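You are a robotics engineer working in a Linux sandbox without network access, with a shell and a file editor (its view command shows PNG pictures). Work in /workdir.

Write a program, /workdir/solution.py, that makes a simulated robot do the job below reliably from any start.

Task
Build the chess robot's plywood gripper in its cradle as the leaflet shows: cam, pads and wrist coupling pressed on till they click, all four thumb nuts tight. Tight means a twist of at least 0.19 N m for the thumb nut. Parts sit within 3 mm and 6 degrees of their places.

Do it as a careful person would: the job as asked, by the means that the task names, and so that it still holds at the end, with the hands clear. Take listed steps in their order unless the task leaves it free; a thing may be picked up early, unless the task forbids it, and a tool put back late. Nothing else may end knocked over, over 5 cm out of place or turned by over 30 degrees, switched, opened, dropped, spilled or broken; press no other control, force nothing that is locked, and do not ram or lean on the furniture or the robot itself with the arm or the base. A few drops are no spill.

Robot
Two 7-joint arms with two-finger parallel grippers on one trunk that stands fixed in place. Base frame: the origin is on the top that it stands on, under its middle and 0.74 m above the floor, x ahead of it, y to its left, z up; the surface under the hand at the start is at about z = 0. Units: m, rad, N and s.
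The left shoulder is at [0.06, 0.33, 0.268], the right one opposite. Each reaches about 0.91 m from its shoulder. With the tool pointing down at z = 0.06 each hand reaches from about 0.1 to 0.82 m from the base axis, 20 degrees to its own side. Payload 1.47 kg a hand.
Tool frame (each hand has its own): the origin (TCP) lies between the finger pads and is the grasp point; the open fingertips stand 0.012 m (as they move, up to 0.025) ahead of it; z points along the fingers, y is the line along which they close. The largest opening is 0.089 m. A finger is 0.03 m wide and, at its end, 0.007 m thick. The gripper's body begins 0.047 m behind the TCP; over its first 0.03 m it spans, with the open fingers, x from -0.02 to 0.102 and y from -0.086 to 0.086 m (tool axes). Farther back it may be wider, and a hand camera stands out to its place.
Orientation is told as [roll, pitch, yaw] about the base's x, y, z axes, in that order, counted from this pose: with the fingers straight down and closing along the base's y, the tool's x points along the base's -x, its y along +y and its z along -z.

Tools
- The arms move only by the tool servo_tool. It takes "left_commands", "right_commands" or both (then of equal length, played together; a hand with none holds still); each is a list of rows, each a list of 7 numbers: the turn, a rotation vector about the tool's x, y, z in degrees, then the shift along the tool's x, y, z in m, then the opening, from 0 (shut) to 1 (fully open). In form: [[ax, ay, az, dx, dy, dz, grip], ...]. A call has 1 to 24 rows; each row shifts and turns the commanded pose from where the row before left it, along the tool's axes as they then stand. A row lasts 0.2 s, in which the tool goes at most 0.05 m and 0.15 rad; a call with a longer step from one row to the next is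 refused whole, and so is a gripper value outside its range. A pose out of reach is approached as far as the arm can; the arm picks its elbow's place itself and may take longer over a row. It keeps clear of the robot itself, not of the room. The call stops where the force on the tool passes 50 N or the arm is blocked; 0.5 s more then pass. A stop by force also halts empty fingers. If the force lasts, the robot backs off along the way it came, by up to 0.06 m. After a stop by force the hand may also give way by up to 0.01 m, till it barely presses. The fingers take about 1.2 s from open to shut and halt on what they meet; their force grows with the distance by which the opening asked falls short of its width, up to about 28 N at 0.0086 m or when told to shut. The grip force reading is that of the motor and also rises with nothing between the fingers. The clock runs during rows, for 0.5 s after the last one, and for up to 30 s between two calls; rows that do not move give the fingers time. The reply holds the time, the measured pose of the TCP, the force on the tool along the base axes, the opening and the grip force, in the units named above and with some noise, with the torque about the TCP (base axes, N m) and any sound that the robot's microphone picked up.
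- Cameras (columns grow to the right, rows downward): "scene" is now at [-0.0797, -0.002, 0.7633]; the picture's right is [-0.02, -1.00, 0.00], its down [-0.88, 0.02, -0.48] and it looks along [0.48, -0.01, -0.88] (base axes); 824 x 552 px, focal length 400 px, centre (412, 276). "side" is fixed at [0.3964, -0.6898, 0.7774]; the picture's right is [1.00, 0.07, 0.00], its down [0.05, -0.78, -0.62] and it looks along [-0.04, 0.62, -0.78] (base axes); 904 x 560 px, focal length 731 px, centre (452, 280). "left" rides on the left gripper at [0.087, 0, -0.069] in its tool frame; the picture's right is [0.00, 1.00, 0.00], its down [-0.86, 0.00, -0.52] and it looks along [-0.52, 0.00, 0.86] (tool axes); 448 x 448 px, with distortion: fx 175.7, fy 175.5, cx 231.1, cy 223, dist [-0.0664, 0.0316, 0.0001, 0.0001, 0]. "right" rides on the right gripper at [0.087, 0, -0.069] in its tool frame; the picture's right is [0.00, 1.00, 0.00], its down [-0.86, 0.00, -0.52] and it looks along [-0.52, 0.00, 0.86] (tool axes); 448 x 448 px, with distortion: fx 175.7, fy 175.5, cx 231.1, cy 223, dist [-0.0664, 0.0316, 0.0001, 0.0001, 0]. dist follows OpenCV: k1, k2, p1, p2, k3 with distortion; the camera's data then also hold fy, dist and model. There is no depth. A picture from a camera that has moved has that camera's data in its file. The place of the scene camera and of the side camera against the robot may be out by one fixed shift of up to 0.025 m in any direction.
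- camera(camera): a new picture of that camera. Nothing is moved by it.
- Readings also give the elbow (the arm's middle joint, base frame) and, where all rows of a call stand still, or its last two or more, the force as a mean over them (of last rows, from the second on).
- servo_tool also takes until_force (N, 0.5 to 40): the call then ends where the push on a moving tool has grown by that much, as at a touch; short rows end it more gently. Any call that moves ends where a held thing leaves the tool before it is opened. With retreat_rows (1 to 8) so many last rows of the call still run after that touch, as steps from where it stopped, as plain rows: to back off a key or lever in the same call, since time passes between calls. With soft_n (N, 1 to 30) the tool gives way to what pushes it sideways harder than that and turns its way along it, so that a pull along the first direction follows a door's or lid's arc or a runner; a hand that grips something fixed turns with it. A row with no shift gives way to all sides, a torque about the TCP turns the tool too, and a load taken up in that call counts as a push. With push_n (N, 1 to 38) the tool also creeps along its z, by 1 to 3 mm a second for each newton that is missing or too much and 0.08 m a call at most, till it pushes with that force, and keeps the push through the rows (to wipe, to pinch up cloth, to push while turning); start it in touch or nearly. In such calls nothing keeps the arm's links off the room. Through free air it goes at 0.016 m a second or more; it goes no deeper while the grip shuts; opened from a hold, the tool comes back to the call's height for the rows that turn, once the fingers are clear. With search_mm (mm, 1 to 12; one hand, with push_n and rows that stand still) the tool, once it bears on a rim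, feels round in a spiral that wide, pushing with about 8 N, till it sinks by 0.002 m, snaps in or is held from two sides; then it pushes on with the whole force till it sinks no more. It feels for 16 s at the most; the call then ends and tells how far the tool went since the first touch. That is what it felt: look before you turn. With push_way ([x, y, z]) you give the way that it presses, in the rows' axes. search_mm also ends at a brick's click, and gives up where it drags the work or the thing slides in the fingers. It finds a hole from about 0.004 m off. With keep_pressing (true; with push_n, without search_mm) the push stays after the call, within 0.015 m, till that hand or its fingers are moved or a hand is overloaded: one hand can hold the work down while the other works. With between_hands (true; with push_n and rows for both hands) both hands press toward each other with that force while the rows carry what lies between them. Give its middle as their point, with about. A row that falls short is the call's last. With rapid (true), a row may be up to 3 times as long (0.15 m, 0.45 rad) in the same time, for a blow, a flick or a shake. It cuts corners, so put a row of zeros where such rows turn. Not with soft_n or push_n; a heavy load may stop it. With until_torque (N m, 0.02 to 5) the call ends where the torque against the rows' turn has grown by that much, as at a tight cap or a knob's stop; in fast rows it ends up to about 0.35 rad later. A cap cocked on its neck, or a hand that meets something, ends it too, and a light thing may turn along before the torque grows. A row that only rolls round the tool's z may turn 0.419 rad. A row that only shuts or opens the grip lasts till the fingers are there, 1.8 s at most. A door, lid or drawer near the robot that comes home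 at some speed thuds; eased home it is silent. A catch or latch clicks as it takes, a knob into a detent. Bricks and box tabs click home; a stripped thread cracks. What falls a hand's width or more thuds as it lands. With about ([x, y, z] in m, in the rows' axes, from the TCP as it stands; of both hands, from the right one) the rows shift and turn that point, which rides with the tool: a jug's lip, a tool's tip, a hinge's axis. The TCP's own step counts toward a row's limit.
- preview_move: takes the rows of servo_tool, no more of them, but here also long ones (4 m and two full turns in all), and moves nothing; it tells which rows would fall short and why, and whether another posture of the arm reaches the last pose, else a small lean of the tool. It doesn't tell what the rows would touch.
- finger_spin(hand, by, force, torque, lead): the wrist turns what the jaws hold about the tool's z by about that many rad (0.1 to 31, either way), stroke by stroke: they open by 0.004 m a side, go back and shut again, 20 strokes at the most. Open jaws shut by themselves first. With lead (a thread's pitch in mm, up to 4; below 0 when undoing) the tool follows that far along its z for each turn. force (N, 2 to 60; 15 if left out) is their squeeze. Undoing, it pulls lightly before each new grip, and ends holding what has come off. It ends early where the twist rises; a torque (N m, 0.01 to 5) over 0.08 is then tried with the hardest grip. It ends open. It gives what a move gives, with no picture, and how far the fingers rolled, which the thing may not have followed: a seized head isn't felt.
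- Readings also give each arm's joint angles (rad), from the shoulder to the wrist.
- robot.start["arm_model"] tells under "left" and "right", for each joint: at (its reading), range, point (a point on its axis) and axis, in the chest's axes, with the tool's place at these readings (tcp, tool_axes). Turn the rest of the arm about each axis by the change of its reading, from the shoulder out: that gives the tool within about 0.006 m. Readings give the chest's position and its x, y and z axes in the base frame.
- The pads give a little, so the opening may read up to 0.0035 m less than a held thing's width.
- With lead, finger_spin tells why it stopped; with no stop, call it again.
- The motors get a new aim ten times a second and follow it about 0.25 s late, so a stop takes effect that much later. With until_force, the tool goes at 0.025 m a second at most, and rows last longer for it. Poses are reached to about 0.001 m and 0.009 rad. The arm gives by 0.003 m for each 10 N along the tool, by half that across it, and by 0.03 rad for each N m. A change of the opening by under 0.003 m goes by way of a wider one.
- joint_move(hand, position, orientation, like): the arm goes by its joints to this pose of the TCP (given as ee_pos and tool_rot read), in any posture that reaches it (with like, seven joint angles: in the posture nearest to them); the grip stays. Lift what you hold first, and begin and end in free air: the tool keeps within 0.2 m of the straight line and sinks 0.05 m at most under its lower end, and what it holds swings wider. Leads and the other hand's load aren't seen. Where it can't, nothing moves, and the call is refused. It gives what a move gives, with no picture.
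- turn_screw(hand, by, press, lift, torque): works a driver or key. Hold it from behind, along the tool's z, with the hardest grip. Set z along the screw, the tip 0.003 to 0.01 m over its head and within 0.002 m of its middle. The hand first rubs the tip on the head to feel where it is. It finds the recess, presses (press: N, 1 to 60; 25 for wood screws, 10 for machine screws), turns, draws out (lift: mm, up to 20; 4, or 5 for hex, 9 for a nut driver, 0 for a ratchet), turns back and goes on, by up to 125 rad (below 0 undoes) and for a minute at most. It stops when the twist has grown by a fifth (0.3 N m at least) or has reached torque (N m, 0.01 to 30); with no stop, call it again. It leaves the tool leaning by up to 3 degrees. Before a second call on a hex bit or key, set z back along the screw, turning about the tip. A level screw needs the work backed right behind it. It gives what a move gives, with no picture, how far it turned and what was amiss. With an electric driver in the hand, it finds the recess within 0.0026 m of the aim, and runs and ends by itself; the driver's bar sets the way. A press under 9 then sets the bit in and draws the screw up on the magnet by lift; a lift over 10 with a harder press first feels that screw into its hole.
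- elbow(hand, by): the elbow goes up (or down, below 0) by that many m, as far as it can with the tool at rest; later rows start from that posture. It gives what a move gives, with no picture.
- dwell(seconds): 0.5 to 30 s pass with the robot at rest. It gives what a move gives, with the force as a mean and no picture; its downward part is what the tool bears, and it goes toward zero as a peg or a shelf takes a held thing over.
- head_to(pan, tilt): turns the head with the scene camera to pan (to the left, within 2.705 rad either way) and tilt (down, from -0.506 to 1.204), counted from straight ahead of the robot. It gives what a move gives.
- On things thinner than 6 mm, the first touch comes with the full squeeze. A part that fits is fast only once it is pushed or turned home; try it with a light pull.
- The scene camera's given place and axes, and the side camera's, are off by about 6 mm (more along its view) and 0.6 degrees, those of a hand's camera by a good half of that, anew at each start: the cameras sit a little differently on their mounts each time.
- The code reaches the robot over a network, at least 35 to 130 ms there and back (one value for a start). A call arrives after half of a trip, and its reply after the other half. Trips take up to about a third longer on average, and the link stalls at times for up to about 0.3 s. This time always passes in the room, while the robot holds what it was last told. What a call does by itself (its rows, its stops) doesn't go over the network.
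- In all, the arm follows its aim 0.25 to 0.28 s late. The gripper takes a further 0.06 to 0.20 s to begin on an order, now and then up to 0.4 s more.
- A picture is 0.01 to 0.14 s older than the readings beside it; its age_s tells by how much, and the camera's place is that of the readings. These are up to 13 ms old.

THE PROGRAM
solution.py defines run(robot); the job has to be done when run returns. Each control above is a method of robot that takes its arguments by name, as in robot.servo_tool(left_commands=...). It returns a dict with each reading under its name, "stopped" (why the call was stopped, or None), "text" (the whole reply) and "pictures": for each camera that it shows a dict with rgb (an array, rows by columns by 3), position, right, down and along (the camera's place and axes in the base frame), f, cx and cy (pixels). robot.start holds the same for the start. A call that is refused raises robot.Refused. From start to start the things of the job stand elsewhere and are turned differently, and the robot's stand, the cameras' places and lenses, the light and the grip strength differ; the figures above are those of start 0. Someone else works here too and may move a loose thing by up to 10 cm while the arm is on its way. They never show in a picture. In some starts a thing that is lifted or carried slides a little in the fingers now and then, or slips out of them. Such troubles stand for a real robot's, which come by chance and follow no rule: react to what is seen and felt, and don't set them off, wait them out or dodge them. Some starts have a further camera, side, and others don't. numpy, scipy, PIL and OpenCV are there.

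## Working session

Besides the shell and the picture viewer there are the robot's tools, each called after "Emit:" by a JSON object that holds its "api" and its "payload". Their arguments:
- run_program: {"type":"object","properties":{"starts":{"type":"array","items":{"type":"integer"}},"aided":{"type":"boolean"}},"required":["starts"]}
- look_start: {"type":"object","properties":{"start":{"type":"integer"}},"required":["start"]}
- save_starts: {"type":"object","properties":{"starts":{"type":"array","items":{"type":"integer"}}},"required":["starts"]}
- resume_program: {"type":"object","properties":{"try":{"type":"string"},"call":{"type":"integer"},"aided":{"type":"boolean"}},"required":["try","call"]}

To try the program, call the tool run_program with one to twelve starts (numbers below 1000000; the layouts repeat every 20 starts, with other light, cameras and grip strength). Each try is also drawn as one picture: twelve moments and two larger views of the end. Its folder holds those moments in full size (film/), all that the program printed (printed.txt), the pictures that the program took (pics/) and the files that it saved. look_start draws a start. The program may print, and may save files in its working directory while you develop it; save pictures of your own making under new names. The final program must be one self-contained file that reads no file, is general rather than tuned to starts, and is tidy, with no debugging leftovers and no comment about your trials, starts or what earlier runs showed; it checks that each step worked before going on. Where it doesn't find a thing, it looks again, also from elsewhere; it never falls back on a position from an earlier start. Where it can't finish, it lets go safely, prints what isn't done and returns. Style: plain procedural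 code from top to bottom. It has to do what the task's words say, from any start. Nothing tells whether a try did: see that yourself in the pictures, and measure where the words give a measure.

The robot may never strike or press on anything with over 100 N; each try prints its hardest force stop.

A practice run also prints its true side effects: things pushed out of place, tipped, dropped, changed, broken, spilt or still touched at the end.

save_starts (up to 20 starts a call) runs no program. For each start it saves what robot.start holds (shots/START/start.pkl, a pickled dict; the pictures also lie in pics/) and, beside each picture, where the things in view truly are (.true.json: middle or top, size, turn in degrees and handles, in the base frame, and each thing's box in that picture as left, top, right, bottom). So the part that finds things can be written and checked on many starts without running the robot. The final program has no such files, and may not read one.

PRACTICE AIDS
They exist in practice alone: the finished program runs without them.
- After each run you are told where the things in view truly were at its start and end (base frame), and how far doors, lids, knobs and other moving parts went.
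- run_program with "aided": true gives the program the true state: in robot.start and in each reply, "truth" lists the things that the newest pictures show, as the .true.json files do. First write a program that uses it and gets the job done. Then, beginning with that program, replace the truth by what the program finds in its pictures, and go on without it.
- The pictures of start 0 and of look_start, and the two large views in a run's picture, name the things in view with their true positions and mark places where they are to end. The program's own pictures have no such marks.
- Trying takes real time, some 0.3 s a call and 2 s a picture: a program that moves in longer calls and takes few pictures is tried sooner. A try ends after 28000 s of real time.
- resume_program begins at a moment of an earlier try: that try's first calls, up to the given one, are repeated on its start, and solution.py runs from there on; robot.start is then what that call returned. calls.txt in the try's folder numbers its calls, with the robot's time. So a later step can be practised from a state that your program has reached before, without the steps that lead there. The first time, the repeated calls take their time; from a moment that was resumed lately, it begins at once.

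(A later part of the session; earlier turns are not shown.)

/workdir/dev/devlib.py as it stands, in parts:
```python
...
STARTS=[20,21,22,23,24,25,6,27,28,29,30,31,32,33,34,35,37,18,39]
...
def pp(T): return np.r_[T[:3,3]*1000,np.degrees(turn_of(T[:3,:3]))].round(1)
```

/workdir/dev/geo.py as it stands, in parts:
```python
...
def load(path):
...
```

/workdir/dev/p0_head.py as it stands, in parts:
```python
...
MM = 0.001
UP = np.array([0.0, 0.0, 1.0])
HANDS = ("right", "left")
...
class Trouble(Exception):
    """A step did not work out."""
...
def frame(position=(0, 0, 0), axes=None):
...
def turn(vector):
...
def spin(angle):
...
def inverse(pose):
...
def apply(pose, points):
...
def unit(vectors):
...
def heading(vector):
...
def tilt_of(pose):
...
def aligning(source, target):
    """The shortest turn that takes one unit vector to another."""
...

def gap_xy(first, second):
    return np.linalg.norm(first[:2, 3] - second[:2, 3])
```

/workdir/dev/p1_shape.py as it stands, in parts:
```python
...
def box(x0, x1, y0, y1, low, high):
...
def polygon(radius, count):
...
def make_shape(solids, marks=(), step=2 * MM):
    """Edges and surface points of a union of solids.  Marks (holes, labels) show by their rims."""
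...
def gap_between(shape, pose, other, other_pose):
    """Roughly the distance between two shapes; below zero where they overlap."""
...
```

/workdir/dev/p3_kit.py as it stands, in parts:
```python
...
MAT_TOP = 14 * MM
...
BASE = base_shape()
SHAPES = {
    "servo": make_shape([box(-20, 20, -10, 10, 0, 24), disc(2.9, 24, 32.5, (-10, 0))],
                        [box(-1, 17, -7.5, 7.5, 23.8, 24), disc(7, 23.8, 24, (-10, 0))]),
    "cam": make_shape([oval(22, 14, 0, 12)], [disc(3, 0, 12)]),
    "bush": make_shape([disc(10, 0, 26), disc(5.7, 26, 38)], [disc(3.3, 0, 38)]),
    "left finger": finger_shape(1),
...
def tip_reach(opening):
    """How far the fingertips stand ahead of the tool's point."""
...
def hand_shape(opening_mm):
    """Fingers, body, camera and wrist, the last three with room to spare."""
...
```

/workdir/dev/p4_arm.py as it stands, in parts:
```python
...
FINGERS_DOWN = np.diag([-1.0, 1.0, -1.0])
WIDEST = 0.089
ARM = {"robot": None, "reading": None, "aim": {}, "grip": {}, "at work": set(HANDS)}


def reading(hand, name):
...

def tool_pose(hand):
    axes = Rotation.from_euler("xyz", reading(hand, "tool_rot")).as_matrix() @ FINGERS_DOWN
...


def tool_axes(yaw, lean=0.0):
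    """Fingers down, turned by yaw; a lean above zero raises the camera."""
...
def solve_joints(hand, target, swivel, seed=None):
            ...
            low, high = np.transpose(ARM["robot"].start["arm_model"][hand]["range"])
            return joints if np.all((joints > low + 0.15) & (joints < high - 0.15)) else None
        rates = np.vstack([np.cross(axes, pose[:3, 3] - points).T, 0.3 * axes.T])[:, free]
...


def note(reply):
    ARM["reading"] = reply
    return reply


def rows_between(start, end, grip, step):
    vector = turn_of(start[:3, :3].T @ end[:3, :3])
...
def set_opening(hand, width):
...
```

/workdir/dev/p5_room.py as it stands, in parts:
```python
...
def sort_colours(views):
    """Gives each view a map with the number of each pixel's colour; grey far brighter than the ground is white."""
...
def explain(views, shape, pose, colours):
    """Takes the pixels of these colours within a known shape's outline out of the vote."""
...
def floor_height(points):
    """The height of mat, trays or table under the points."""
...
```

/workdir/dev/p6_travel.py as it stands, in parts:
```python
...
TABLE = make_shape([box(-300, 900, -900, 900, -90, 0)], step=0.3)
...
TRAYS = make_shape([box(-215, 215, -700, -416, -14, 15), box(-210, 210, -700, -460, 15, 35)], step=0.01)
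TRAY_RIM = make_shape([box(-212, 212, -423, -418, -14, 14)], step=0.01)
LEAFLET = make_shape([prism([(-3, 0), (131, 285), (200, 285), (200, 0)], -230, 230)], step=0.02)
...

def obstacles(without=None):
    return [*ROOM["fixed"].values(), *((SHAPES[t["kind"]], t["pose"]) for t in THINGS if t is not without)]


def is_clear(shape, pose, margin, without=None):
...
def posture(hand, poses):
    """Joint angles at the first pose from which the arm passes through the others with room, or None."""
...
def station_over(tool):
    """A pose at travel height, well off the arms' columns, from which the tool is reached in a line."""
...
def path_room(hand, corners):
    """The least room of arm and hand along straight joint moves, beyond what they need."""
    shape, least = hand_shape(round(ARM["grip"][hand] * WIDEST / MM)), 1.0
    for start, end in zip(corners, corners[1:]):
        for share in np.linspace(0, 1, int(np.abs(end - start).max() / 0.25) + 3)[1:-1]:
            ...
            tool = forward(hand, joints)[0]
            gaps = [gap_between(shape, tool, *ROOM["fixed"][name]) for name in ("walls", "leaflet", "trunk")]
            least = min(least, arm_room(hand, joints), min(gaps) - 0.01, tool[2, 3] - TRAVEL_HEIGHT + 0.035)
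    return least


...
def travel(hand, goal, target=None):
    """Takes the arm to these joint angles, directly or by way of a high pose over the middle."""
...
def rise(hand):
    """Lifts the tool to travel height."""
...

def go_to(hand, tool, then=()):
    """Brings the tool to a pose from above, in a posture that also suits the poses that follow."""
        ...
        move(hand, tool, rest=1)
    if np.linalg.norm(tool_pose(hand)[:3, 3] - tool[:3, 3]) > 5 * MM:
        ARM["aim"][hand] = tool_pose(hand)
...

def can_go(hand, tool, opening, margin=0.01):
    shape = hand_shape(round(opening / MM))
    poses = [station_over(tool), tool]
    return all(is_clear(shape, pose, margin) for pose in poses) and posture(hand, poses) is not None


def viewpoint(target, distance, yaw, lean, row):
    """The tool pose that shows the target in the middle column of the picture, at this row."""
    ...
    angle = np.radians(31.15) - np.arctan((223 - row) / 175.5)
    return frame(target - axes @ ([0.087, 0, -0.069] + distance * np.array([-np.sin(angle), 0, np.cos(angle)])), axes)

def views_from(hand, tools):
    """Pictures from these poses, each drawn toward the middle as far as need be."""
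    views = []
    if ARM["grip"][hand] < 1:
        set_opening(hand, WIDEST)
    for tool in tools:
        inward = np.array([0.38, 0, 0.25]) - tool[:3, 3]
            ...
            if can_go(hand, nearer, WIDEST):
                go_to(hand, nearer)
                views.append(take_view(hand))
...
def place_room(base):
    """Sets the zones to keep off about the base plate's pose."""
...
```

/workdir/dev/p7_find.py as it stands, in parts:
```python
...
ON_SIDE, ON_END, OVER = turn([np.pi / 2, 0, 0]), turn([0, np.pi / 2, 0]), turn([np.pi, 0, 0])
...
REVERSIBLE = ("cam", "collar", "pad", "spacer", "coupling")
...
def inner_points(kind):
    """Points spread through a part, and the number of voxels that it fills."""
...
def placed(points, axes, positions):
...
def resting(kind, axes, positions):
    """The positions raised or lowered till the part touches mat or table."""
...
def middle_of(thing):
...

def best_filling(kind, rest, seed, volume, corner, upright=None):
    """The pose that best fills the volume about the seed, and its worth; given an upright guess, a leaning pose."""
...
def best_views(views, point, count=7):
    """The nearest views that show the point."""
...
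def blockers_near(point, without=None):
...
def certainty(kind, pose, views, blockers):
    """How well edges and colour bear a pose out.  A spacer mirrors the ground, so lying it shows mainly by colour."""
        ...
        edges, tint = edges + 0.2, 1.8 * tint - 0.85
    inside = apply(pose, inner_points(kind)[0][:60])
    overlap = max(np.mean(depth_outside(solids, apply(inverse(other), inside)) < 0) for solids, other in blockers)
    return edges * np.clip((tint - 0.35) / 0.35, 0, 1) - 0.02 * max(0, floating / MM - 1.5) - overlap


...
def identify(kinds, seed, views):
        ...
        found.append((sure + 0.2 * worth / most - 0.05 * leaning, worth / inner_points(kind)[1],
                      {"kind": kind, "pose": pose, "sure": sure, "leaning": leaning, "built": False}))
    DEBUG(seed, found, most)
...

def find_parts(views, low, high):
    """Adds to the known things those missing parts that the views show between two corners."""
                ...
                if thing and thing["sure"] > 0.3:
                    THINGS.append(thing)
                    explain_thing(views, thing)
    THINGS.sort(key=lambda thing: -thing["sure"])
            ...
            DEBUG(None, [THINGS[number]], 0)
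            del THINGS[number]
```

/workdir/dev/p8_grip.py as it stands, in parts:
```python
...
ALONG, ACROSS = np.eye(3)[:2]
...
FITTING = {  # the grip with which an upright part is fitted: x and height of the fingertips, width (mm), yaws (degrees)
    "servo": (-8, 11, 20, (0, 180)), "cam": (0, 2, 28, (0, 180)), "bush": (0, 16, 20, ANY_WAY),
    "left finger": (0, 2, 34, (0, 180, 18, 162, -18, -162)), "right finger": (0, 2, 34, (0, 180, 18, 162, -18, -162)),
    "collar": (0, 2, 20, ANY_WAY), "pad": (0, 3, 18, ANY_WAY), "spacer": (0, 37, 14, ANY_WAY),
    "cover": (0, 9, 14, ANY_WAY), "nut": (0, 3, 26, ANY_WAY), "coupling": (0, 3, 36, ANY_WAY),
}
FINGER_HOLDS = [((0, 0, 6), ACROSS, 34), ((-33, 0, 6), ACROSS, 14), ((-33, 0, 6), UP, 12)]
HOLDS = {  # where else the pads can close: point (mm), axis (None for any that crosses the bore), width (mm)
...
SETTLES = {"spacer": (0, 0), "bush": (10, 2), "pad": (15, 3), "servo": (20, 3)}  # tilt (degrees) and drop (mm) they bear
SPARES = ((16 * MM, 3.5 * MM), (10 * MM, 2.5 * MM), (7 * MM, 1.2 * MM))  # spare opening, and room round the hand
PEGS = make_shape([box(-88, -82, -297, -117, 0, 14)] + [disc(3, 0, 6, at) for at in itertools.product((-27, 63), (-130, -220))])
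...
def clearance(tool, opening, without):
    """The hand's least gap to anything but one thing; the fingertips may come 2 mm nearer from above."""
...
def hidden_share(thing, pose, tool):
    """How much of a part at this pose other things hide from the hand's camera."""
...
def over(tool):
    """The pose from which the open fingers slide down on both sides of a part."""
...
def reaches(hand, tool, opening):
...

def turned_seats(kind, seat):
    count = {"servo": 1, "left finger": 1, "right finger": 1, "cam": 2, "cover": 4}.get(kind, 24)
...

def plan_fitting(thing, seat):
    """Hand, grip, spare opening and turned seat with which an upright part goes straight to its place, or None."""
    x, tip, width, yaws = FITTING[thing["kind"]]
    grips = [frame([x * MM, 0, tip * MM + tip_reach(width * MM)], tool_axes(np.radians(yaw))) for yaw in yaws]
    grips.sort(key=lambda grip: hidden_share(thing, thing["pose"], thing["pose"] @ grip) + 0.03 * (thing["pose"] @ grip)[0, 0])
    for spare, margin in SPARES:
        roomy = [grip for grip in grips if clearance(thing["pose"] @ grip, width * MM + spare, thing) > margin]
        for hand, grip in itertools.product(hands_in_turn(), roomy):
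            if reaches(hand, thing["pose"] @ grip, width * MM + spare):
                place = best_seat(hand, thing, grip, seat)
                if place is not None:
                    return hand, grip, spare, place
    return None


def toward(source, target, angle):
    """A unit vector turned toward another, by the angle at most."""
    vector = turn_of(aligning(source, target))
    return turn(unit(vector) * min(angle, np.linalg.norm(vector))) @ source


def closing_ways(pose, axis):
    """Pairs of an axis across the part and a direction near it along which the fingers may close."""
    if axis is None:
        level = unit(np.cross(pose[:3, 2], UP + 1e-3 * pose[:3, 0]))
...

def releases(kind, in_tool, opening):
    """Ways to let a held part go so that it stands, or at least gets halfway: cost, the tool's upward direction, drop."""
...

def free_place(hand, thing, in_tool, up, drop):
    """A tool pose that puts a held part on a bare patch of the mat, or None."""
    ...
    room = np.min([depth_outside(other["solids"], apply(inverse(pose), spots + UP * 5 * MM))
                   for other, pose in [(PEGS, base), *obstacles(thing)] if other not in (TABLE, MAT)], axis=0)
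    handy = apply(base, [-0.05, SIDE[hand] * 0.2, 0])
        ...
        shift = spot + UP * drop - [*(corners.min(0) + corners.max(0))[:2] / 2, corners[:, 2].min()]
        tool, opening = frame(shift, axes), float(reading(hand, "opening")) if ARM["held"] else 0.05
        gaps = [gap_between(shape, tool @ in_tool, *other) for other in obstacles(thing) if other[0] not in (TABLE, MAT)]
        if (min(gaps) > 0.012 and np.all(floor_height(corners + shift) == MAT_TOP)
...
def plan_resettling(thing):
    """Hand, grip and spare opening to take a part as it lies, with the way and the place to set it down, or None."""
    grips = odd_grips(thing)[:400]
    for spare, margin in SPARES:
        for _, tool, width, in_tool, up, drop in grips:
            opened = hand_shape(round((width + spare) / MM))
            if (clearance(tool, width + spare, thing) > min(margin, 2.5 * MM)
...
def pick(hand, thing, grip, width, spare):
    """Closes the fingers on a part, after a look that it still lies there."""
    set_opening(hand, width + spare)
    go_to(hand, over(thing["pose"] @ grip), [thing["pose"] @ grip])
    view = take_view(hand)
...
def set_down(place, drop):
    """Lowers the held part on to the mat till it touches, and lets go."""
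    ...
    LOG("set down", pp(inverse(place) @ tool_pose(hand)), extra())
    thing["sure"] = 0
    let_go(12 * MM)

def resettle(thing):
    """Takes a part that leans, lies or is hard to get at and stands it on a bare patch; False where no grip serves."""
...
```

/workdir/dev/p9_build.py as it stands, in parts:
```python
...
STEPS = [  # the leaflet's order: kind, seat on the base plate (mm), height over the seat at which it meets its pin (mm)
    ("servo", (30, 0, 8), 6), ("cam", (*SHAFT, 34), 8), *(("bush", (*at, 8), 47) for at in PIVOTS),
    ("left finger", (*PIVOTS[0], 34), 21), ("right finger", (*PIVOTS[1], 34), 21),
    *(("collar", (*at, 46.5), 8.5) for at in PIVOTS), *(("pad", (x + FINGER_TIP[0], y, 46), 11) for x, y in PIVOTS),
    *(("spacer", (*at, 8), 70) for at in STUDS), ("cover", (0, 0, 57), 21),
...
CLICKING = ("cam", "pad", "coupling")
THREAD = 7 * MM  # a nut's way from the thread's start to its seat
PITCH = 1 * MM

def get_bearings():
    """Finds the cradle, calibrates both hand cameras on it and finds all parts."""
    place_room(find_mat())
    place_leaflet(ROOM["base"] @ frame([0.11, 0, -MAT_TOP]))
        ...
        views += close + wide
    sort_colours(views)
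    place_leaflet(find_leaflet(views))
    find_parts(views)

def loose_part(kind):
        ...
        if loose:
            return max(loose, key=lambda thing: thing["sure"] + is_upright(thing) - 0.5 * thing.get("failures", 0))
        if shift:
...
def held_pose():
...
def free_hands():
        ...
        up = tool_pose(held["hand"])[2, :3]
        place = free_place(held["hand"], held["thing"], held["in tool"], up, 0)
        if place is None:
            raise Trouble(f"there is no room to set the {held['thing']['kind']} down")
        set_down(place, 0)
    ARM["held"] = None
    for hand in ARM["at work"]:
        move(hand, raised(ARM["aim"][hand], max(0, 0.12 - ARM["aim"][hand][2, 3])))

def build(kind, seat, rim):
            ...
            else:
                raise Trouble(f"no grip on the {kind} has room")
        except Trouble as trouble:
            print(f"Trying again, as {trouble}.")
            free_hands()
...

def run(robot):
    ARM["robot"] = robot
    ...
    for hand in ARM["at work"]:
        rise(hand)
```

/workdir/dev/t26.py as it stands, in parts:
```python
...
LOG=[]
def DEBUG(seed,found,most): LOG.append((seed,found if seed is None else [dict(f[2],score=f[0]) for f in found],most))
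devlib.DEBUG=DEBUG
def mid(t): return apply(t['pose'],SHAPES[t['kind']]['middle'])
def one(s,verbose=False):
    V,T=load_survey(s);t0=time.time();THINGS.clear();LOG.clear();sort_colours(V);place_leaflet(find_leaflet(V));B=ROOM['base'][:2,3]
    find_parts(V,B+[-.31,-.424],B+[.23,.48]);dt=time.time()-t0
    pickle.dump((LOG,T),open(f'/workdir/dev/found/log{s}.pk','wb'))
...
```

```bash
cd /workdir/dev; python - <<'E'
def sub(f,*pairs):
    s=open(f).read()
    for a,b in pairs:
        assert a in s,(f,a)
        s=s.replace(a,b)
    open(f,'w').write(s)
open('sub.py','w').write('''def sub(f,*pairs):
    s=open(f).read()
    for a,b in pairs:
        assert a in s,(f,a)
        s=s.replace(a,b)
    open(f,'w').write(s)
def cut(f,a,b,new):
    s=open(f).read();i=s.index(a);j=s.index(b,i) if b else len(s)
    open(f,'w').write(s[:i]+new+s[j:])
''')
from sub import cut
sub('p0_head.py',('def gap_xy(','def gap(first, second):\n    return np.linalg.norm(first[:3, 3] - second[:3, 3])\n\n\ndef gap_xy('))
sub('p4_arm.py',('"at work": set(HANDS)}','"at work": set(HANDS), "held": None, "clicked": False}'),
 ('WIDEST = 0.089\n','WIDEST = 0.089\nCAMERA = np.array([0.087, 0, -0.069])  # in the tool frame\n'),
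 ('''    ARM["reading"] = reply
''','''    ARM["reading"] = reply
    heard = reply["text"].partition("heard:")[2].partition("\\n")[0]
    ARM["clicked"] |= "snap" in heard or "click" in heard
'''),
 ('def tool_pose(','def hands_in_turn():\n    return sorted(HANDS, key=lambda hand: hand not in ARM["at work"])\n\n\ndef tool_pose('),
 ('return joints if np.all((joints > low + 0.15) & (joints < high - 0.15)) else None','return joints if np.all((joints > low + 0.15) & (joints < high - 0.15)) and abs(joints[5]) > 0.25 else None'))
sub('p6_travel.py',('[box(-212, 212, -423, -418, -14, 14)]','[box(-212, 212, -423, -418, -14, 14)] + [box(x - 9, x + 9, -700, -418, -14, 14) for x in (-203, 3, 203)]'),
 ('''def obstacles(without=None):
    return [*ROOM["fixed"].values(), *((SHAPES[t["kind"]], t["pose"]) for t in THINGS if t is not without)]
''','''def obstacles(without=None, ground=True):
    """Shapes and poses of all that stands about but one thing, with or without table and mat."""
    fixed = [entry for name, entry in ROOM["fixed"].items() if ground or name not in ("table", "mat")]
    return fixed + [(SHAPES[thing["kind"]], thing["pose"]) for thing in THINGS if thing is not without]
'''),
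 ('''            gaps = [gap_between(shape, tool, *ROOM["fixed"][name]) for name in ("walls", "leaflet", "trunk")]
''','''            gaps = [gap_between(shape, tool @ offset, *ROOM["fixed"][name])
                    for shape, offset in moving for name in ("walls", "leaflet", "trunk")]
'''),
 ('''    shape, least = hand_shape(round(ARM["grip"][hand] * WIDEST / MM)), 1.0
''','''    moving, least = [(hand_shape(round(float(reading(hand, "opening")) / MM)), frame())], 1.0
    if ARM["held"] and ARM["held"]["hand"] == hand:
        moving.append((SHAPES[ARM["held"]["thing"]["kind"]], ARM["held"]["in tool"]))
'''),
 ('def go_to(hand, tool, then=()):','def go_to(hand, tool, then=(), opening=None):'),
 ('''    rise(hand)
    travel(hand, joints, station)
''','''    rise(hand)
    if opening is not None and abs(opening - ARM["grip"][hand] * WIDEST) > MM:
        set_opening(hand, opening)
    travel(hand, joints, station)
'''),
 ('np.linalg.norm(tool_pose(hand)[:3, 3] - tool[:3, 3]) > 5 * MM','gap(tool_pose(hand), tool) > 5 * MM'),
 ('''def can_go(hand, tool, opening, margin=0.01):
    shape = hand_shape(round(opening / MM))
    poses = [station_over(tool), tool]
    return all(is_clear(shape, pose, margin) for pose in poses) and posture(hand, poses) is not None
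''','''def can_go(hand, tool, opening, margin=0.01, then=()):
    shape = hand_shape(round(opening / MM))
    poses = [station_over(tool), tool]
    return posture(hand, [*poses, *then]) is not None and all(is_clear(shape, pose, margin) for pose in poses)
'''),
 ('([0.087, 0, -0.069] + distance','(CAMERA + distance'),
 ('''    if ARM["grip"][hand] < 1:
        set_opening(hand, WIDEST)
''',''),('go_to(hand, nearer)','go_to(hand, nearer, opening=WIDEST)'))
sub('p7_find.py',('"built": False}','"built": False, "close": False}'),
 ('''    inside = apply(pose, inner_points(kind)[0][:60])
''','''    inside = apply(pose, inner_points(kind)[0][:60])
    if np.mean(floor_height(inside) > MAT_TOP) > 0.7:
        return 0.0
'''),
 ('def best_filling(','def is_upright(thing):\n    return tilt_of(thing["pose"]) < np.radians(3)\n\n\ndef best_filling('))
cut('p7_find.py','def find_parts','    sort_colours(views)','''def is_borne_out(thing, views):
    """False where a loose thing is in doubt, or where views near it do not show it."""
    middle = middle_of(thing)
    near = [view for view in best_views(views, middle) if np.linalg.norm(view["told"][:3, 3] - middle) < 0.24]
    return thing["built"] or thing["sure"] > 0 and (
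        len(near) < 3 or certainty(thing["kind"], thing["pose"], near, blockers_near(middle, thing)) > 0.25)


def find_parts(views, centre=None):
    """Brings the known things up to date with the views, about one point or all over the table."""
    low, high = ROOM["base"][:2, 3] + [[-0.31, -0.424], [0.23, 0.48]]
    if centre is not None:
        low, high = np.maximum(low, centre[:2] - 0.13), np.minimum(high, centre[:2] + 0.13)
''')
sub('p7_find.py',('''    sort_colours(views)
    explain(views, BASE''','''    sort_colours(views)
    THINGS[:] = [thing for thing in THINGS if is_borne_out(thing, views)]
    explain(views, BASE'''),
 ('''                    THINGS.append(thing)
''','''                    thing["close"] = centre is not None and np.linalg.norm(middle_of(thing) - centre) < 0.05
                    THINGS.append(thing)
                    LOG("found", thing["kind"], pp(thing["pose"]), "tilt", round(np.degrees(tilt_of(thing["pose"]))), round(thing["sure"], 2))
'''),
 ('''            del THINGS[number]
''','''            del THINGS[number]


def look_round(thing):
    """Finds a thing anew, there or nearby, in close views from all sides."""
    target = np.clip(middle_of(thing), [0.1, -0.6, 0.02], [0.7, 0.6, 0.03])
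    tools = [viewpoint(target, 0.19, np.radians(yaw), np.radians(lean), row)
             for yaw, lean, row in ((0, -12, 200), (75, -12, 200), (145, 0, 130), (215, -12, 200), (290, -12, 200))]
    hand = max(hands_in_turn(), key=lambda hand: sum(can_go(hand, tool, WIDEST) for tool in tools))
    views = views_from(hand, tools)
    thing["sure"] = 0
    LOG("look round", thing["kind"], hand, target, [view.get("n") for view in views])
    find_parts(views, target)
'''))
sub('p8_grip.py',('[(PEGS, base), *obstacles(thing)] if other not in (TABLE, MAT)]','[(PEGS, base), *obstacles(thing, False)]]'),
 ('for other in obstacles(thing) if other[0] not in (TABLE, MAT)]','for other in obstacles(thing, False)]'),
 ('''    set_opening(hand, width + spare)
    go_to(hand, over(thing["pose"] @ grip), [thing["pose"] @ grip])''','''    go_to(hand, over(thing["pose"] @ grip), [thing["pose"] @ grip], width + spare)'''),
 ('''    thing["sure"] = 0
    let_go''','''    let_go'''))
sub('p9_build.py',(' - 0.5 * thing.get("failures", 0)',''),('''            thing["sure"] = 0
''',''),('''            else:
                raise Trouble(f"no grip on the {kind} has room")
''','''            else:
                others = [other for other in THINGS if other is not thing and not other["built"]]
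                for other in sorted(others, key=lambda other: gap(other["pose"], thing["pose"]))[:1]:
                    if gap(other["pose"], thing["pose"]) < 0.12 and resettle(other):
                        look_round(other)
                raise Trouble(f"no grip on the {kind} has room")
'''),('''        set_down(place, 0)
    ARM["held"] = None''','''        set_down(place, 0)
    elif held:
        held["thing"]["pose"] = held_pose()
    ARM["held"] = None'''))
sub('t26.py',("find_parts(V,B+[-.31,-.424],B+[.23,.48])","find_parts(V)"),("devlib.DEBUG=DEBUG","devlib.DEBUG=DEBUG;devlib.LOG=lambda *a:None"))
E
cat > t40.py <<'E'
# offline planning of the whole build on the found poses
from devlib import *
import devlib,sys,time
devlib.LOG=lambda *a:None
class Rb: start=pickle.load(open('/workdir/shots/0/start.pkl','rb'))
ARM['robot']=Rb;ARM['reading']=Rb.start
def lean_of(T): return '%.0f/%.0f'%(np.degrees(np.arcsin(T[2,0])),np.degrees(np.arcsin(T[2,1])))
def one(s,verbose):
    th,R=pickle.load(open(f'found/{s}.pk','rb'));THINGS[:]=th;ROOM.update(R);place_room(R['base']);ARM['at work']={'left'};out=[];t0=time.time()
    for kind,seat,rim in STEPS:
        seat=ROOM['base']@frame(np.multiply(seat,MM))
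        loose=[t for t in THINGS if t['kind']==kind and not t['built']]
        if not loose: out.append(kind+' none');continue
        t=max(loose,key=lambda t:t['sure']+is_upright(t))
        for rnd in range(4):
            t1=time.time();p=plan_fitting(t,seat) if is_upright(t) else None
            if p:
                h,g,sp,pl=p;ARM['at work']={h}
                if verbose: print(kind,h,'spare',sp,'pick yaw %.0f seat yaw %.0f room %.1f hid %.2f'%(np.degrees(heading((t['pose']@g)[:3,1]))-90,np.degrees(heading((pl@g)[:3,1]))-90,1000*clearance(pl@g,(FITTING[kind][2]+6)*MM,t),hidden_share(t,pl,pl@g)),'%.1fs'%(time.time()-t1))
                elif sp<.015: out.append(f'{kind} spare {sp}')
                break
            p=plan_resettling(t)
            if not p: out.append(f'{kind} NO PLAN {pp(t["pose"])} {time.time()-t1:.0f}s');break
            h,g,w,sp,it,pl,drop=p;ARM['at work']={h};P=pl@it
            out.append(f"{kind} t{np.degrees(tilt_of(t['pose'])):.0f}>{np.degrees(tilt_of(P)):.0f} {h[0]} w{w*1000:.0f}+{sp*1000:.0f} lean {lean_of(t['pose']@g)}>{lean_of(pl)} mid{np.round(apply(it,SHAPES[kind]['middle'])*1000).astype(int)} drop{drop*1000:.1f} {time.time()-t1:.0f}s")
            z=P[:3,2]*(1 if P[2,2]>0 or kind not in REVERSIBLE else -1)
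            ax=aligning(z,UP)@P[:3,:3] if z[2]>.7 else P[:3,:3]
            if ax[2,2]<-.9: ax=ax@OVER
            m=apply(P,SHAPES[kind]['middle']);t['pose']=frame(resting(kind,ax,m-ax@SHAPES[kind]['middle']),ax)
        t.update(pose=pl if p and len(p)==4 else seat,built=True)
    print(s,'%.0fs'%(time.time()-t0),*out,sep='\n   ',flush=True)
if __name__=='__main__':
    for s in [int(a) for a in sys.argv[1:]] or STARTS: one(s,len(sys.argv)==2)
E
export OMP_NUM_THREADS=1; (python t26.py 20 21 22 23 24 25 6 27 28 29 > /tmp/a.txt 2>&1 &) ; python t40.py 30
```

```text
servo left spare 0.016 pick yaw -89 seat yaw -0 room 4.0 hid 0.08 0.3s
cam left spare 0.016 pick yaw 37 seat yaw -0 room 6.2 hid 0.01 0.4s
bush left spare 0.016 pick yaw 2 seat yaw -15 room 4.3 hid 0.13 0.6s
bush right spare 0.016 pick yaw -15 seat yaw 15 room 4.3 hid 0.12 0.6s
left finger right spare 0.016 pick yaw 21 seat yaw -18 room 3.8 hid 0.07 0.1s
right finger right spare 0.016 pick yaw 88 seat yaw -162 room 1.7 hid 0.03 0.2s
collar right spare 0.016 pick yaw 2 seat yaw -0 room 4.7 hid 0.00 0.5s
collar left spare 0.016 pick yaw -16 seat yaw -0 room 4.7 hid 0.04 3.6s
pad left spare 0.016 pick yaw 22 seat yaw -0 room 5.1 hid 0.03 0.7s
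pad left spare 0.016 pick yaw 1 seat yaw -0 room 5.1 hid 0.05 0.5s
spacer left spare 0.016 pick yaw -0 seat yaw -120 room 4.9 hid 0.17 0.7s
spacer left spare 0.016 pick yaw -45 seat yaw -240 room 4.9 hid 0.15 0.7s
cover left spare 0.016 pick yaw -1 seat yaw -15 room 12.4 hid 0.07 0.3s
nut right spare 0.016 pick yaw 3 seat yaw 15 room 5.2 hid 0.08 2.3s
nut left spare 0.016 pick yaw 0 seat yaw -0 room 5.2 hid 0.07 0.6s
nut left spare 0.01 pick yaw -0 seat yaw -0 room 5.2 hid 0.07 1.1s
nut left spare 0.016 pick yaw 5 seat yaw 15 room 5.2 hid 0.07 1.0s
coupling right spare 0.016 pick yaw 15 seat yaw -0 room 5.4 hid 0.06 0.7s
30
   537s
   bush t90>90 r w20+16 lean -0/-0>-0/0 mid[ 9  0 16] drop0.0 1s
   bush t90>0 r w20+16 lean -16/0>74/-0 mid[ 0  0 20] drop0.0 1s
   pad t0>0 l w18+16 lean -0/0>0/0 mid[-12   0  20] drop0.0 1s
   spacer t0>0 l w14+16 lean 0/-0>0/-0 mid[ 0  0 12] drop0.0 89s
   spacer t0>0 l w14+16 lean 0/0>0/0 mid[ 0  0 12] drop0.0 103s
   spacer t0>0 l w14+16 lean 0/0>0/-0 mid[ 0  0 12] drop0.0 61s
   spacer t0>0 l w14+16 lean 0/0>0/0 mid[ 0  0 12] drop0.0 55s
   spacer t90>0 l w14+16 lean -16/0>74/-0 mid[-1  0 24] drop0.0 1s
   spacer t0>0 l w14+16 lean -0/-0>-0/-0 mid[ 0  0 12] drop0.0 65s
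   spacer t0>0 l w14+16 lean 0/-0>0/-0 mid[ 0  0 12] drop0.0 60s
   spacer t0>0 l w14+16 lean -0/0>-0/0 mid[ 0  0 12] drop0.0 57s
   nut t0>0 l w26+16 lean -24/-0>-24/0 mid[ 6  0 23] drop0.3 5s
   nut t37>15 l w26+16 lean -0/-0>-22/-0 mid[10  0 17] drop1.6 1s
   coupling t0>0 r w36+16 lean -16/0>-16/0 mid[ 0  0 19] drop0.2 21s
```

```bash
cd /workdir/dev; python - <<'E'
from sub import *
cut('p8_grip.py','def turned_seats','def toward','''def plan_fitting(thing, seat):
    """Hand, grip, spare opening and turned seat with which an upright part goes straight to its place, or None."""
    x, tip, width, yaws = FITTING[thing["kind"]]
    grips = {yaw: frame([x * MM, 0, tip * MM + tip_reach(width * MM)], tool_axes(np.radians(yaw))) for yaw in yaws}

    def best_yaws(pose, opening, margin):
        rooms = {yaw: clearance(pose @ grips[yaw], opening, thing) for yaw in yaws}
        return sorted((yaw for yaw in yaws if rooms[yaw] > margin), key=lambda yaw: -min(rooms[yaw] / MM, 4)
                      + 4 * hidden_share(thing, pose, pose @ grips[yaw]) + 0.1 * (pose @ grips[yaw])[0, 0])

    @functools.cache
    def in_reach(hand, yaw, seated):
        return reaches(hand, (seat if seated else thing["pose"]) @ grips[yaw], (width + 10) * MM)

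    ends = best_yaws(seat, (width + 6) * MM, MM)
    for spare, margin in SPARES:
        starts = best_yaws(thing["pose"], width * MM + spare, margin)
        for hand, end, start in itertools.product(hands_in_turn(), ends, starts):
            if (end - start) % ALIKE_AFTER.get(thing["kind"], 1) == 0 and in_reach(hand, start, False) and in_reach(hand, end, True):
                return hand, grips[start], spare, seat @ frame(axes=spin(np.radians(end - start)))
    return None


''')
sub('p8_grip.py',('"spacer": (0, 37, 14','"spacer": (0, 39.5, 14'),
 ('FINGER_HOLDS =','ALIKE_AFTER = {"servo": 360, "left finger": 360, "right finger": 360, "cam": 180, "cover": 90}  # degrees\nFINGER_HOLDS ='),
 ('def free_place(hand, thing, in_tool, up, drop):','def free_place(hand, thing, in_tool, width, up, drop):'),
 ('tool, opening = frame(shift, axes), float(reading(hand, "opening")) if ARM["held"] else 0.05','tool, opening = frame(shift, axes), width + 12 * MM'),
 ('free_place(hand, thing, in_tool, up, drop)','free_place(hand, thing, in_tool, width, up, drop)'))
sub('p9_build.py',('held["in tool"], up, 0)','held["in tool"], held["width"], up, 0)'))
E
export OMP_NUM_THREADS=1; cat /tmp/a.txt | cut -c1-300; timeout 550 python t40.py 20 21 22 23 24 25 6 27 28 29 > /tmp/c.txt 2>&1 & timeout 500 python t26.py 30 31 32 33 34 35 37 18 39 | cut -c1-300; wait; cat /tmp/c.txt
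```

```text
20 29s seeds 23 {} ['spact90:0.50'] | | dropped | off spacer [0.196, -0.26, 0.006] e 2.7 tilt 90/90 dy 0 sure 0.50
21 22s seeds 21 {} [] | | dropped | 
22 45s seeds 27 {} [] | nut[ 560 -365]t180s0.72 nut[ 416 -415]t37s0.66 | dropped spac0.33 | off spacer [0.343, -0.427, 0.024] e 1.4 tilt 39/56 dy 0 sure 0.60
23 30s seeds 21 {} [] | | dropped | 
24 45s seeds 22 {} [] | coup[ 533 -313]t34s0.60 | dropped | 
25 35s seeds 24 {} ['spact90:0.51'] | nut[ 195 -268]t180s0.64 | dropped | 
6 21s seeds 20 {} [] | | dropped | 
27 20s seeds 20 {} [] | | dropped | 
28 31s seeds 25 {} [] | | dropped | 
29 18s seeds 20 {} [] | coup[ 211 -181]t35s0.67 | dropped | off spacer [0.27, -0.403, 0.02] e 3.4 tilt 90/90 dy 0 sure 0.66
30 29s seeds 20 {} [] | nut[ 211 -123]t37s0.71 | dropped | off bush [0.191, 0.145, 0.009] e 2.6 tilt 90/90 dy 0 sure 0.64
31 34s seeds 24 {} ['servt0:0.53'] | | dropped spac0.35 | 
32 24s seeds 20 {} [] | | dropped | 
33 24s seeds 20 {} [] | | dropped | 
34 26s seeds 23 {} [] | | dropped | 
35 24s seeds 24 {} [] | | dropped | 
37 21s seeds 20 {} [] | coup[ 208 -128]t30s0.65 | dropped | 
18 33s seeds 23 {} ['coupt35:0.51'] | nut[ 185 -162]t180s0.63 coup[ 531 -249]t35s0.51 | dropped | 
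39 32s seeds 20 {} [] | coup[ 542 -320]t90s0.61 | dropped | 
20
   26s
   spacer t90>180 l w14+10 lean -16/-0>74/0 mid[-1  0 24] drop0.0 2s
   coupling t0>0 l w36+16 lean -0/0>0/0 mid[-5  0 15] drop0.3 3s
21
   40s
   servo t90>90 r w40+16 lean -0/0>0/-0 mid[-3  0 15] drop0.0 5s
   servo t90>20 r w40+16 lean 0/0>70/-0 mid[-2  0 15] drop0.0 1s
   cam t0>0 l w44+16 lean 0/0>-0/0 mid[-12   0  19] drop0.0 2s
   spacer t0>0 l w14+16 lean -16/-0>-16/-0 mid[ 0  0 12] drop0.0 6s
   nut t0>0 r w26+7 lean -24/-0>-24/-0 mid[10  0 22] drop0.0 7s
   nut spare 0.007
22
   63s
   servo spare 0.007
   cam t36>30 r w44+16 lean 0/0>-6/-0 mid[ 9  0 12] drop0.3 1s
   bush spare 0.01
   left finger t9>9 r w14+16 lean -0/0>0/-0 mid[-12   1   7] drop0.0 2s
   collar t89>15 r w20+16 lean -0/0>74/-0 mid[-11   0  18] drop0.0 1s
   spacer t0>0 r w14+16 lean 16/0>16/-0 mid[ 0  0 12] drop0.0 33s
   spacer t39>0 r w14+16 lean -0/-0>-39/0 mid[ 9  0 30] drop0.0 3s
   nut t0>0 r w26+16 lean 16/0>16/0 mid[-10   0  22] drop0.0 2s
   nut NO PLAN [ 560.3 -365.3   13.  -124.7 -129.8    0. ] 1s
   nut NO PLAN [ 187.4 -362.5   13.  -173.7   47.3   -0. ] 1s
   nut t37>30 r w26+7 lean 0/-0>-7/-0 mid[ 6  0 17] drop0.3 2s
23
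   43s
   cam t0>0 l w44+16 lean -16/0>-16/0 mid[11  0 19] drop0.0 2s
   collar NO PLAN [526.5 197.9   8.3  48.2  75.1  12.4] 0s
   spacer t90>180 r w14+16 lean -24/-0>66/-0 mid[-1  0 25] drop0.0 2s
   nut t0>0 r w26+16 lean 16/0>16/-0 mid[-10   0  22] drop0.0 2s
   nut NO PLAN [318.9  45.3  14.   -0.    0.  -60.3] 16s
24
   86s
   left finger NO PLAN [217.5 238.6  11.   31.4 -35.  -79.7] 1s
   spacer t0>0 l w14+16 lean -16/-0>-16/0 mid[-5  0 12] drop0.0 7s
   nut t0>0 l w26+16 lean 16/-0>16/0 mid[-6  0 22] drop0.1 17s
   nut t2>0 r w26+16 lean -16/-2>-16/-0 mid[ 6  0 22] drop0.1 20s
   nut t0>0 l w26+16 lean -0/0>0/0 mid[-9  0 20] drop0.0 22s
   coupling t34>0 r w36+16 lean -24/-0>10/-0 mid[-5  0 17] drop0.0 1s
25
   40s
   servo t23>0 r w20+16 lean 16/0>-6/-0 mid[ 0  0 13] drop0.0 2s
   cam spare 0.01
   right finger t0>0 l w14+7 lean -32/0>-32/0 mid[ 2 -1 22] drop0.0 4s
   collar t88>15 l w20+10 lean 0/0>73/0 mid[-12   0  18] drop0.0 1s
   spacer t90>180 r w14+16 lean -32/-0>58/-0 mid[ 0  0 28] drop0.0 2s
   nut NO PLAN [ 194.8 -267.6   13.  -177.3   31.3   -0. ] 1s
6
   57s
   servo t0>0 l w20+16 lean 32/0>32/-0 mid[-3  0 15] drop0.0 20s
   right finger t7>9 l w14+16 lean -16/-0>0/0 mid[-14  -1  14] drop0.0 3s
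   collar t0>0 l w20+16 lean 0/-0>0/0 mid[-9  0 21] drop0.5 6s
   pad t0>0 r w18+16 lean 0/0>0/0 mid[-5  0 20] drop0.0 3s
   nut t0>0 l w26+16 lean -0/-0>0/0 mid[-9  0 20] drop0.0 3s
27
   50s
   servo t0>0 l w40+16 lean -0/0>-0/0 mid[9 0 9] drop0.0 1s
   bush t0>0 l w20+16 lean 16/-0>16/-0 mid[ 0  0 13] drop0.0 23s
   pad spare 0.01
   spacer spare 0.007
   nut t0>0 l w26+16 lean -0/-0>-0/0 mid[ 5  0 20] drop0.0 2s
   nut t0>0 r w26+16 lean -24/-0>-24/0 mid[10  0 22] drop0.0 3s
   coupling spare 0.01
28
   56s
   right finger spare 0.01
   collar t0>0 r w20+16 lean -0/0>0/0 mid[ 5  0 21] drop0.5 9s
   pad t88>15 l w18+7 lean 0/-0>73/0 mid[-11   0  20] drop0.0 1s
   spacer t0>0 l w14+16 lean -16/-0>-16/0 mid[ 0  0 12] drop0.0 25s
   nut t0>0 l w26+16 lean 0/0>0/-0 mid[ 9  0 20] drop0.0 2s
29
   65s
   cam t37>15 r w28+16 lean 0/-10>-21/0 mid[ 9  0 20] drop0.0 1s
   collar t0>0 l w20+16 lean 16/-0>16/0 mid[-11   0  22] drop0.4 15s
   spacer t0>0 r w14+16 lean -16/0>-16/-0 mid[ 4  0 26] drop0.0 22s
   spacer t90>180 r w14+16 lean -16/-0>74/0 mid[-13   0  20] drop0.0 1s
   coupling t35>15 l w36+16 lean 0/0>20/0 mid[-9  0 12] drop0.3 1s
```

```bash
cd /workdir/dev; python - <<'E'
from sub import *
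cut('p8_grip.py','FINGER_HOLDS =','SETTLES','''FINGER_HOLDS = [((0, 0, z), ACROSS, 34) for z in (6, 9)] + [((x, 0, 8), axis, width) for x in (-33, 33)
                                                            for axis, width in ((ACROSS, 14), (UP, 12))]
HOLDS = {  # where else the pads can close: point (mm), axis (None for any that crosses the bore), width (mm)
    "servo": [((0, 0, 13), ACROSS, 20), ((0, 0, 13), ALONG, 40), ((8, 0, 12), UP, 24)],
    "cam": [((0, 0, 7), ACROSS, 28), ((0, 0, 7), ALONG, 44)],
    "bush": [((0, 0, z), None, 20) for z in (10, 19)],
    "left finger": FINGER_HOLDS, "right finger": FINGER_HOLDS,
    "collar": [((0, 0, z), None, 20) for z in (3, 6)] + [((x, y, 4.5), UP, 9) for x, y in polygon(8, 8)],
    "pad": [((0, 0, z), None, 18) for z in (4, 10)] + [((x, y, 7), UP, 14) for x, y in polygon(7, 8)],
    "spacer": [((0, 0, z), None, 14) for z in (11, 24, 38)],
    "cover": [((0, 0, 17), None, 14)],
    "nut": [((0, 0, z), None, 26) for z in (6.5, 10.5)] + [((x, y, 6.5), UP, 13) for x, y in polygon(4, 4)],
    "coupling": [((0, 0, z), None, 36) for z in (6, 12)],
}
''')
cut('p8_grip.py','def releases','def free_place','''def releases(kind, in_tool, opening, upward):
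    """Ways to let a held part go so that it stands, or else gets halfway or stays as it lay: cost, upward, drop."""
    bore, options = in_tool[:3, 2], []
    tilt, drop = SETTLES.get(kind, (30, 5))
    goals = [(side * bore, left, 0) for side in ((1, -1) if kind in REVERSIBLE else (1,))
             for left in np.radians([0, tilt / 2, tilt])]
    if bore @ upward < -0.5:
        goals += [(side * unit(np.cross(bore, ACROSS)), 0, 20) for side in (1, -1)]
    for goal, left, detour in [*goals, (upward, 0, 40)]:
        up = toward(goal, -UP, left)
        fall = np.min(apply(in_tool, SHAPES[kind]["corners"]) @ up) - np.min(hand_at(opening)["corners"] @ up)
        fall = max(0, fall / MM + 1.5)
        if up[2] < -0.25 and fall <= drop:
            topple = np.linalg.norm(up - goal) * (2 + SHAPES[kind]["radius"] / (5 * MM))
            options.append((detour + topple + fall / 2 + (up[0] / 0.8) ** 4 + (up[1] / 0.4) ** 2, up, fall * MM))
    return options


def odd_grips(thing):
    """All grips with a way to let go, the soundest first: cost, tool pose, width, the part in the tool, upward, drop."""
    grips, pose = [], thing["pose"]
    depths = np.array([12, 9, 7, 5, 4, 3])
    for point, axis, width in HOLDS[thing["kind"]]:
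        point, width = apply(pose, np.multiply(point, MM)), width * MM
        for (way, closing), lean in itertools.product(closing_ways(pose, axis), (-32, -24, -16, 0, 16, 32)):
            down = unit(closing * closing[2] - UP)
            axes = np.stack([np.cross(closing, down), closing, down], 1) @ turn([0, np.radians(lean), 0])
            squared = frame(point, aligning(way, closing)) @ frame(-point) @ pose
            for x in (0, 5, -5, 9, -9, 11.5, -11.5):
                positions = point - (np.outer(depths * MM, -UP) + [x * MM, 0, tip_reach(width)]) @ axes.T
                corners = placed(hand_at(width + 10 * MM)["corners"], axes, positions)
                for number in np.flatnonzero((corners[..., 2] - floor_height(corners)).min(1) > 0.8 * MM)[:1]:
                    tool = frame(positions[number], axes)
                    cost = (lean / 25) ** 2 + (x / 9) ** 2 + 12 / depths[number] + 3 * abs(closing[2]) + 20 * (1 - way @ closing)
                    options = releases(thing["kind"], inverse(tool) @ squared, width + 12 * MM, axes[2])
                    if options:
                        extra, up, drop = min(options, key=lambda option: option[0])
                        grips.append((cost + extra, tool, width, inverse(tool) @ squared, up, drop))
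    return sorted(grips, key=lambda grip: grip[0])


''')
s=open('p8_grip.py').read()
s=s.replace('hand_shape(round(opening / MM))','hand_at(opening)').replace('hand_shape(round((width + spare) / MM))','hand_at(width + spare)').replace('odd_grips(thing)[:400]','odd_grips(thing)[:600]')
open('p8_grip.py','w').write(s)
s=open('p6_travel.py').read()
s=s.replace('hand_shape(round(opening / MM))','hand_at(opening)').replace('hand_shape(round(float(reading(hand, "opening")) / MM))','hand_at(reading(hand, "opening"))')
open('p6_travel.py','w').write(s)
sub('p3_kit.py',('@functools.cache\ndef finger_outlines','def hand_at(opening):\n    return hand_shape(round(float(opening) / MM))\n\n\n@functools.cache\ndef finger_outlines'))
sub('p9_build.py',('THREAD =','WORK_ZONE = make_shape([box(-130, 75, -75, 75, 0, 80)], step=0.01)\nTHREAD ='),
('def run(robot):','''def clear_work_zone():
    """Takes loose parts away from the cradle, where the growing assembly would shut them in."""
    for _ in range(10):
        inside = [thing for thing in THINGS if not thing["built"] and not thing.get("stays")
                  and gap_between(WORK_ZONE, ROOM["base"], SHAPES[thing["kind"]], thing["pose"]) < 0]
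        if not inside:
            return
        thing = min(inside, key=lambda thing: SHAPES[thing["kind"]]["radius"])
        try:
            thing["stays"] = not resettle(thing)
        except Trouble as trouble:
            print(f"Trying again, as {trouble}.")
            free_hands()
        if not thing.get("stays"):
            look_round(thing)


def run(robot):'''),('        get_bearings()\n','        get_bearings()\n        clear_work_zone()\n'))
sub('t40.py',("    for kind,seat,rim in STEPS:\n","""    Z=[t for t in THINGS if gap_between(WORK_ZONE,ROOM['base'],SHAPES[t['kind']],t['pose'])<0]
    for t in Z:
        p=plan_resettling(t);out.append(f"ZONE {t['kind']} {pp(inverse(ROOM['base'])@t['pose'])} {bool(p)}")
        if p: t['pose']=p[5]@p[4]
    for kind,seat,rim in STEPS:
"""),("            out.append(f\"{kind} t{","            if not is_upright(t) or time.time()-t1>25: out.append(f\"{kind} t{"),("elif sp<.015","elif sp<.009"))
E
export OMP_NUM_THREADS=1;  timeout 570 python t40.py 22 23 24 25 6 28 20 21 > /tmp/c.txt 2>&1 & timeout 570 python t40.py 30 31 32 33 34 35 37 18 39; wait; cat /tmp/c.txt
```

```text
30
   77s
   ZONE spacer [-23.4 -77.8  -0.   -0.    0.    0.2] True
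   bush t90>90 r w20+16 lean -0/-0>-0/-0 mid[ 9  0 16] drop0.0 1s
   bush t90>90 r w20+16 lean -0/-0>0/-0 mid[-9  0 16] drop0.0 2s
   bush t90>90 r w20+16 lean -0/-0>0/-0 mid[-9  0 16] drop0.0 2s
   bush t90>90 r w20+16 lean -0/-0>0/-0 mid[-9  0 16] drop0.0 3s
   spacer t90>0 l w14+16 lean -16/0>74/-0 mid[-1  0 24] drop0.0 1s
   nut t37>0 l w26+16 lean -0/-0>-37/-0 mid[14  0 19] drop0.0 1s
31
   39s
   ZONE spacer [-94.4 -44.1  -0.1   0.    0.   -0.4] True
32
   59s
   ZONE collar [-93.   69.9   0.   -0.    0.   73.2] True
   ZONE collar [-92.1  -1.2  -0.    0.    0.  116.7] True
   ZONE servo [-147.1   21.7    0.    -0.     0.   -46.9] True
   left finger t9>0 l w34+16 lean 0/-7>6/0 mid[25  2 18] drop0.0 2s
33
   98s
   ZONE pad [-112.4  -79.3   -1.     0.5    0.5  -11.3] True
   left finger t28>0 r w34+16 lean -0/7>3/-0 mid[25  1 20] drop0.0 1s
   collar t0>0 l w20+16 lean -16/0>-16/-0 mid[ 9  0 22] drop0.5 30s
34
   66s
   left finger t9>0 l w34+16 lean -16/0>-7/-0 mid[25  2 13] drop0.1 2s
   collar t89>89 r w9+7 lean -16/1>-16/1 mid[18  0 18] drop0.0 7s
   collar t89>15 l w20+16 lean -0/-0>74/0 mid[-10   0  16] drop1.2 4s
35
   44s
   ZONE left finger [-144.5  -30.    -0.1   -0.     0.   -76.3] False
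   left finger NO PLAN [276.1  46.8  14.   -0.   -0.  -76.2] 11s
37
   67s
   ZONE nut [-91.8  20.4  -0.    0.    0.   17.5] False
   right finger t19>0 l w14+16 lean -0/18>6/-0 mid[-8 -1 16] drop0.0 2s
   nut NO PLAN [329.6  -4.7  14.   -0.   -0.   17.6] 26s
   coupling t30>0 l w36+16 lean -16/-0>14/0 mid[-1  0 18] drop0.8 1s
18
   26s
   nut t180>180 l w26+16 lean -0/-0>0/-0 mid[ 0  0 20] drop0.0 1s
   coupling t35>0 r w36+16 lean 16/-0>-19/-0 mid[ 1  0 20] drop0.0 1s
39
   79s
   ZONE cover [  25.6 -150.5   -0.1   -0.     0.   -64.1] False
   left finger t14>0 l w14+16 lean 0/0>5/-0 mid[58  1 22] drop0.0 1s
   coupling t90>165 r w36+16 lean -0/-0>75/0 mid[-8  0 12] drop0.0 1s
22
   90s
   servo spare 0.007
   cam t36>15 r w44+16 lean 0/0>-21/-0 mid[10  0 12] drop3.0 2s
   left finger t9>0 r w34+16 lean -16/0>-7/-0 mid[25  2 12] drop0.2 3s
   collar t89>30 r w20+16 lean -0/0>59/-0 mid[-10   0  18] drop0.0 1s
   spacer t0>0 r w14+16 lean 16/0>16/-0 mid[ 0  0 12] drop0.0 40s
   spacer t39>0 r w14+16 lean -0/-0>-39/0 mid[ 9  0 30] drop0.0 2s
   nut t180>180 r w26+16 lean -0/0>-0/0 mid[ 0  0 20] drop0.0 1s
   nut t180>180 l w26+16 lean 32/-0>32/-0 mid[-12   0  21] drop0.0 7s
   nut t37>15 r w26+7 lean 0/-0>-22/-0 mid[ 7  0 19] drop1.2 2s
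23
   42s
   ZONE nut [-101.7   70.3   -0.    -0.     0.   -60.4] True
   collar NO PLAN [526.5 197.9   8.3  48.2  75.1  12.4] 4s
   spacer t90>180 r w14+16 lean -24/-0>66/-0 mid[-1  0 25] drop0.0 1s
24
   97s
   left finger t43>0 l w14+16 lean -22/-23>-30/0 mid[-47  -1  46] drop2.7 2s
   coupling t34>0 r w36+16 lean -16/-0>18/-0 mid[-1  0 20] drop0.0 2s
25
   37s
   servo t23>0 r w20+16 lean 16/0>-6/-0 mid[ 0  0 13] drop0.0 1s
   collar t88>15 l w20+16 lean 0/0>73/0 mid[-13   0  18] drop0.0 1s
   spacer t90>180 r w14+16 lean -32/-0>58/-0 mid[ 0  0 28] drop0.0 1s
   nut t180>180 l w26+16 lean 0/-0>0/-0 mid[ 0  0 20] drop0.0 1s
6
   44s
   ZONE pad [-136.8   51.6   -0.     0.     0.    72.9] True
   ZONE nut [ 67.4 -87.5  -0.   -0.    0.  -26.4] True
   right finger t7>0 l w34+16 lean -0/-0>7/0 mid[30 -2 20] drop0.0 2s
28
   48s
   pad t88>15 l w18+16 lean 0/-0>73/0 mid[-14   0  20] drop0.0 1s
20
   23s
   spacer t90>90 l w14+16 lean 0/-0>0/-0 mid[-1  0 20] drop0.0 1s
   spacer t90>0 r w14+16 lean -16/0>74/0 mid[-4  0 25] drop0.0 1s
21
   49s
   ZONE right finger [-212.5   78.4   -0.     0.     0.   178.4] True
   ZONE nut [ -87.6  -86.6   -0.    -0.     0.  -135.3] True
   ZONE spacer [ 79.1  13.1  -0.    0.    0.  124.8] True
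   servo t90>90 r w40+16 lean -0/0>-0/0 mid[-3  0 15] drop0.0 5s
   servo t90>20 r w40+16 lean 0/-0>70/-0 mid[-2  0 15] drop0.0 1s
   nut spare 0.007
```

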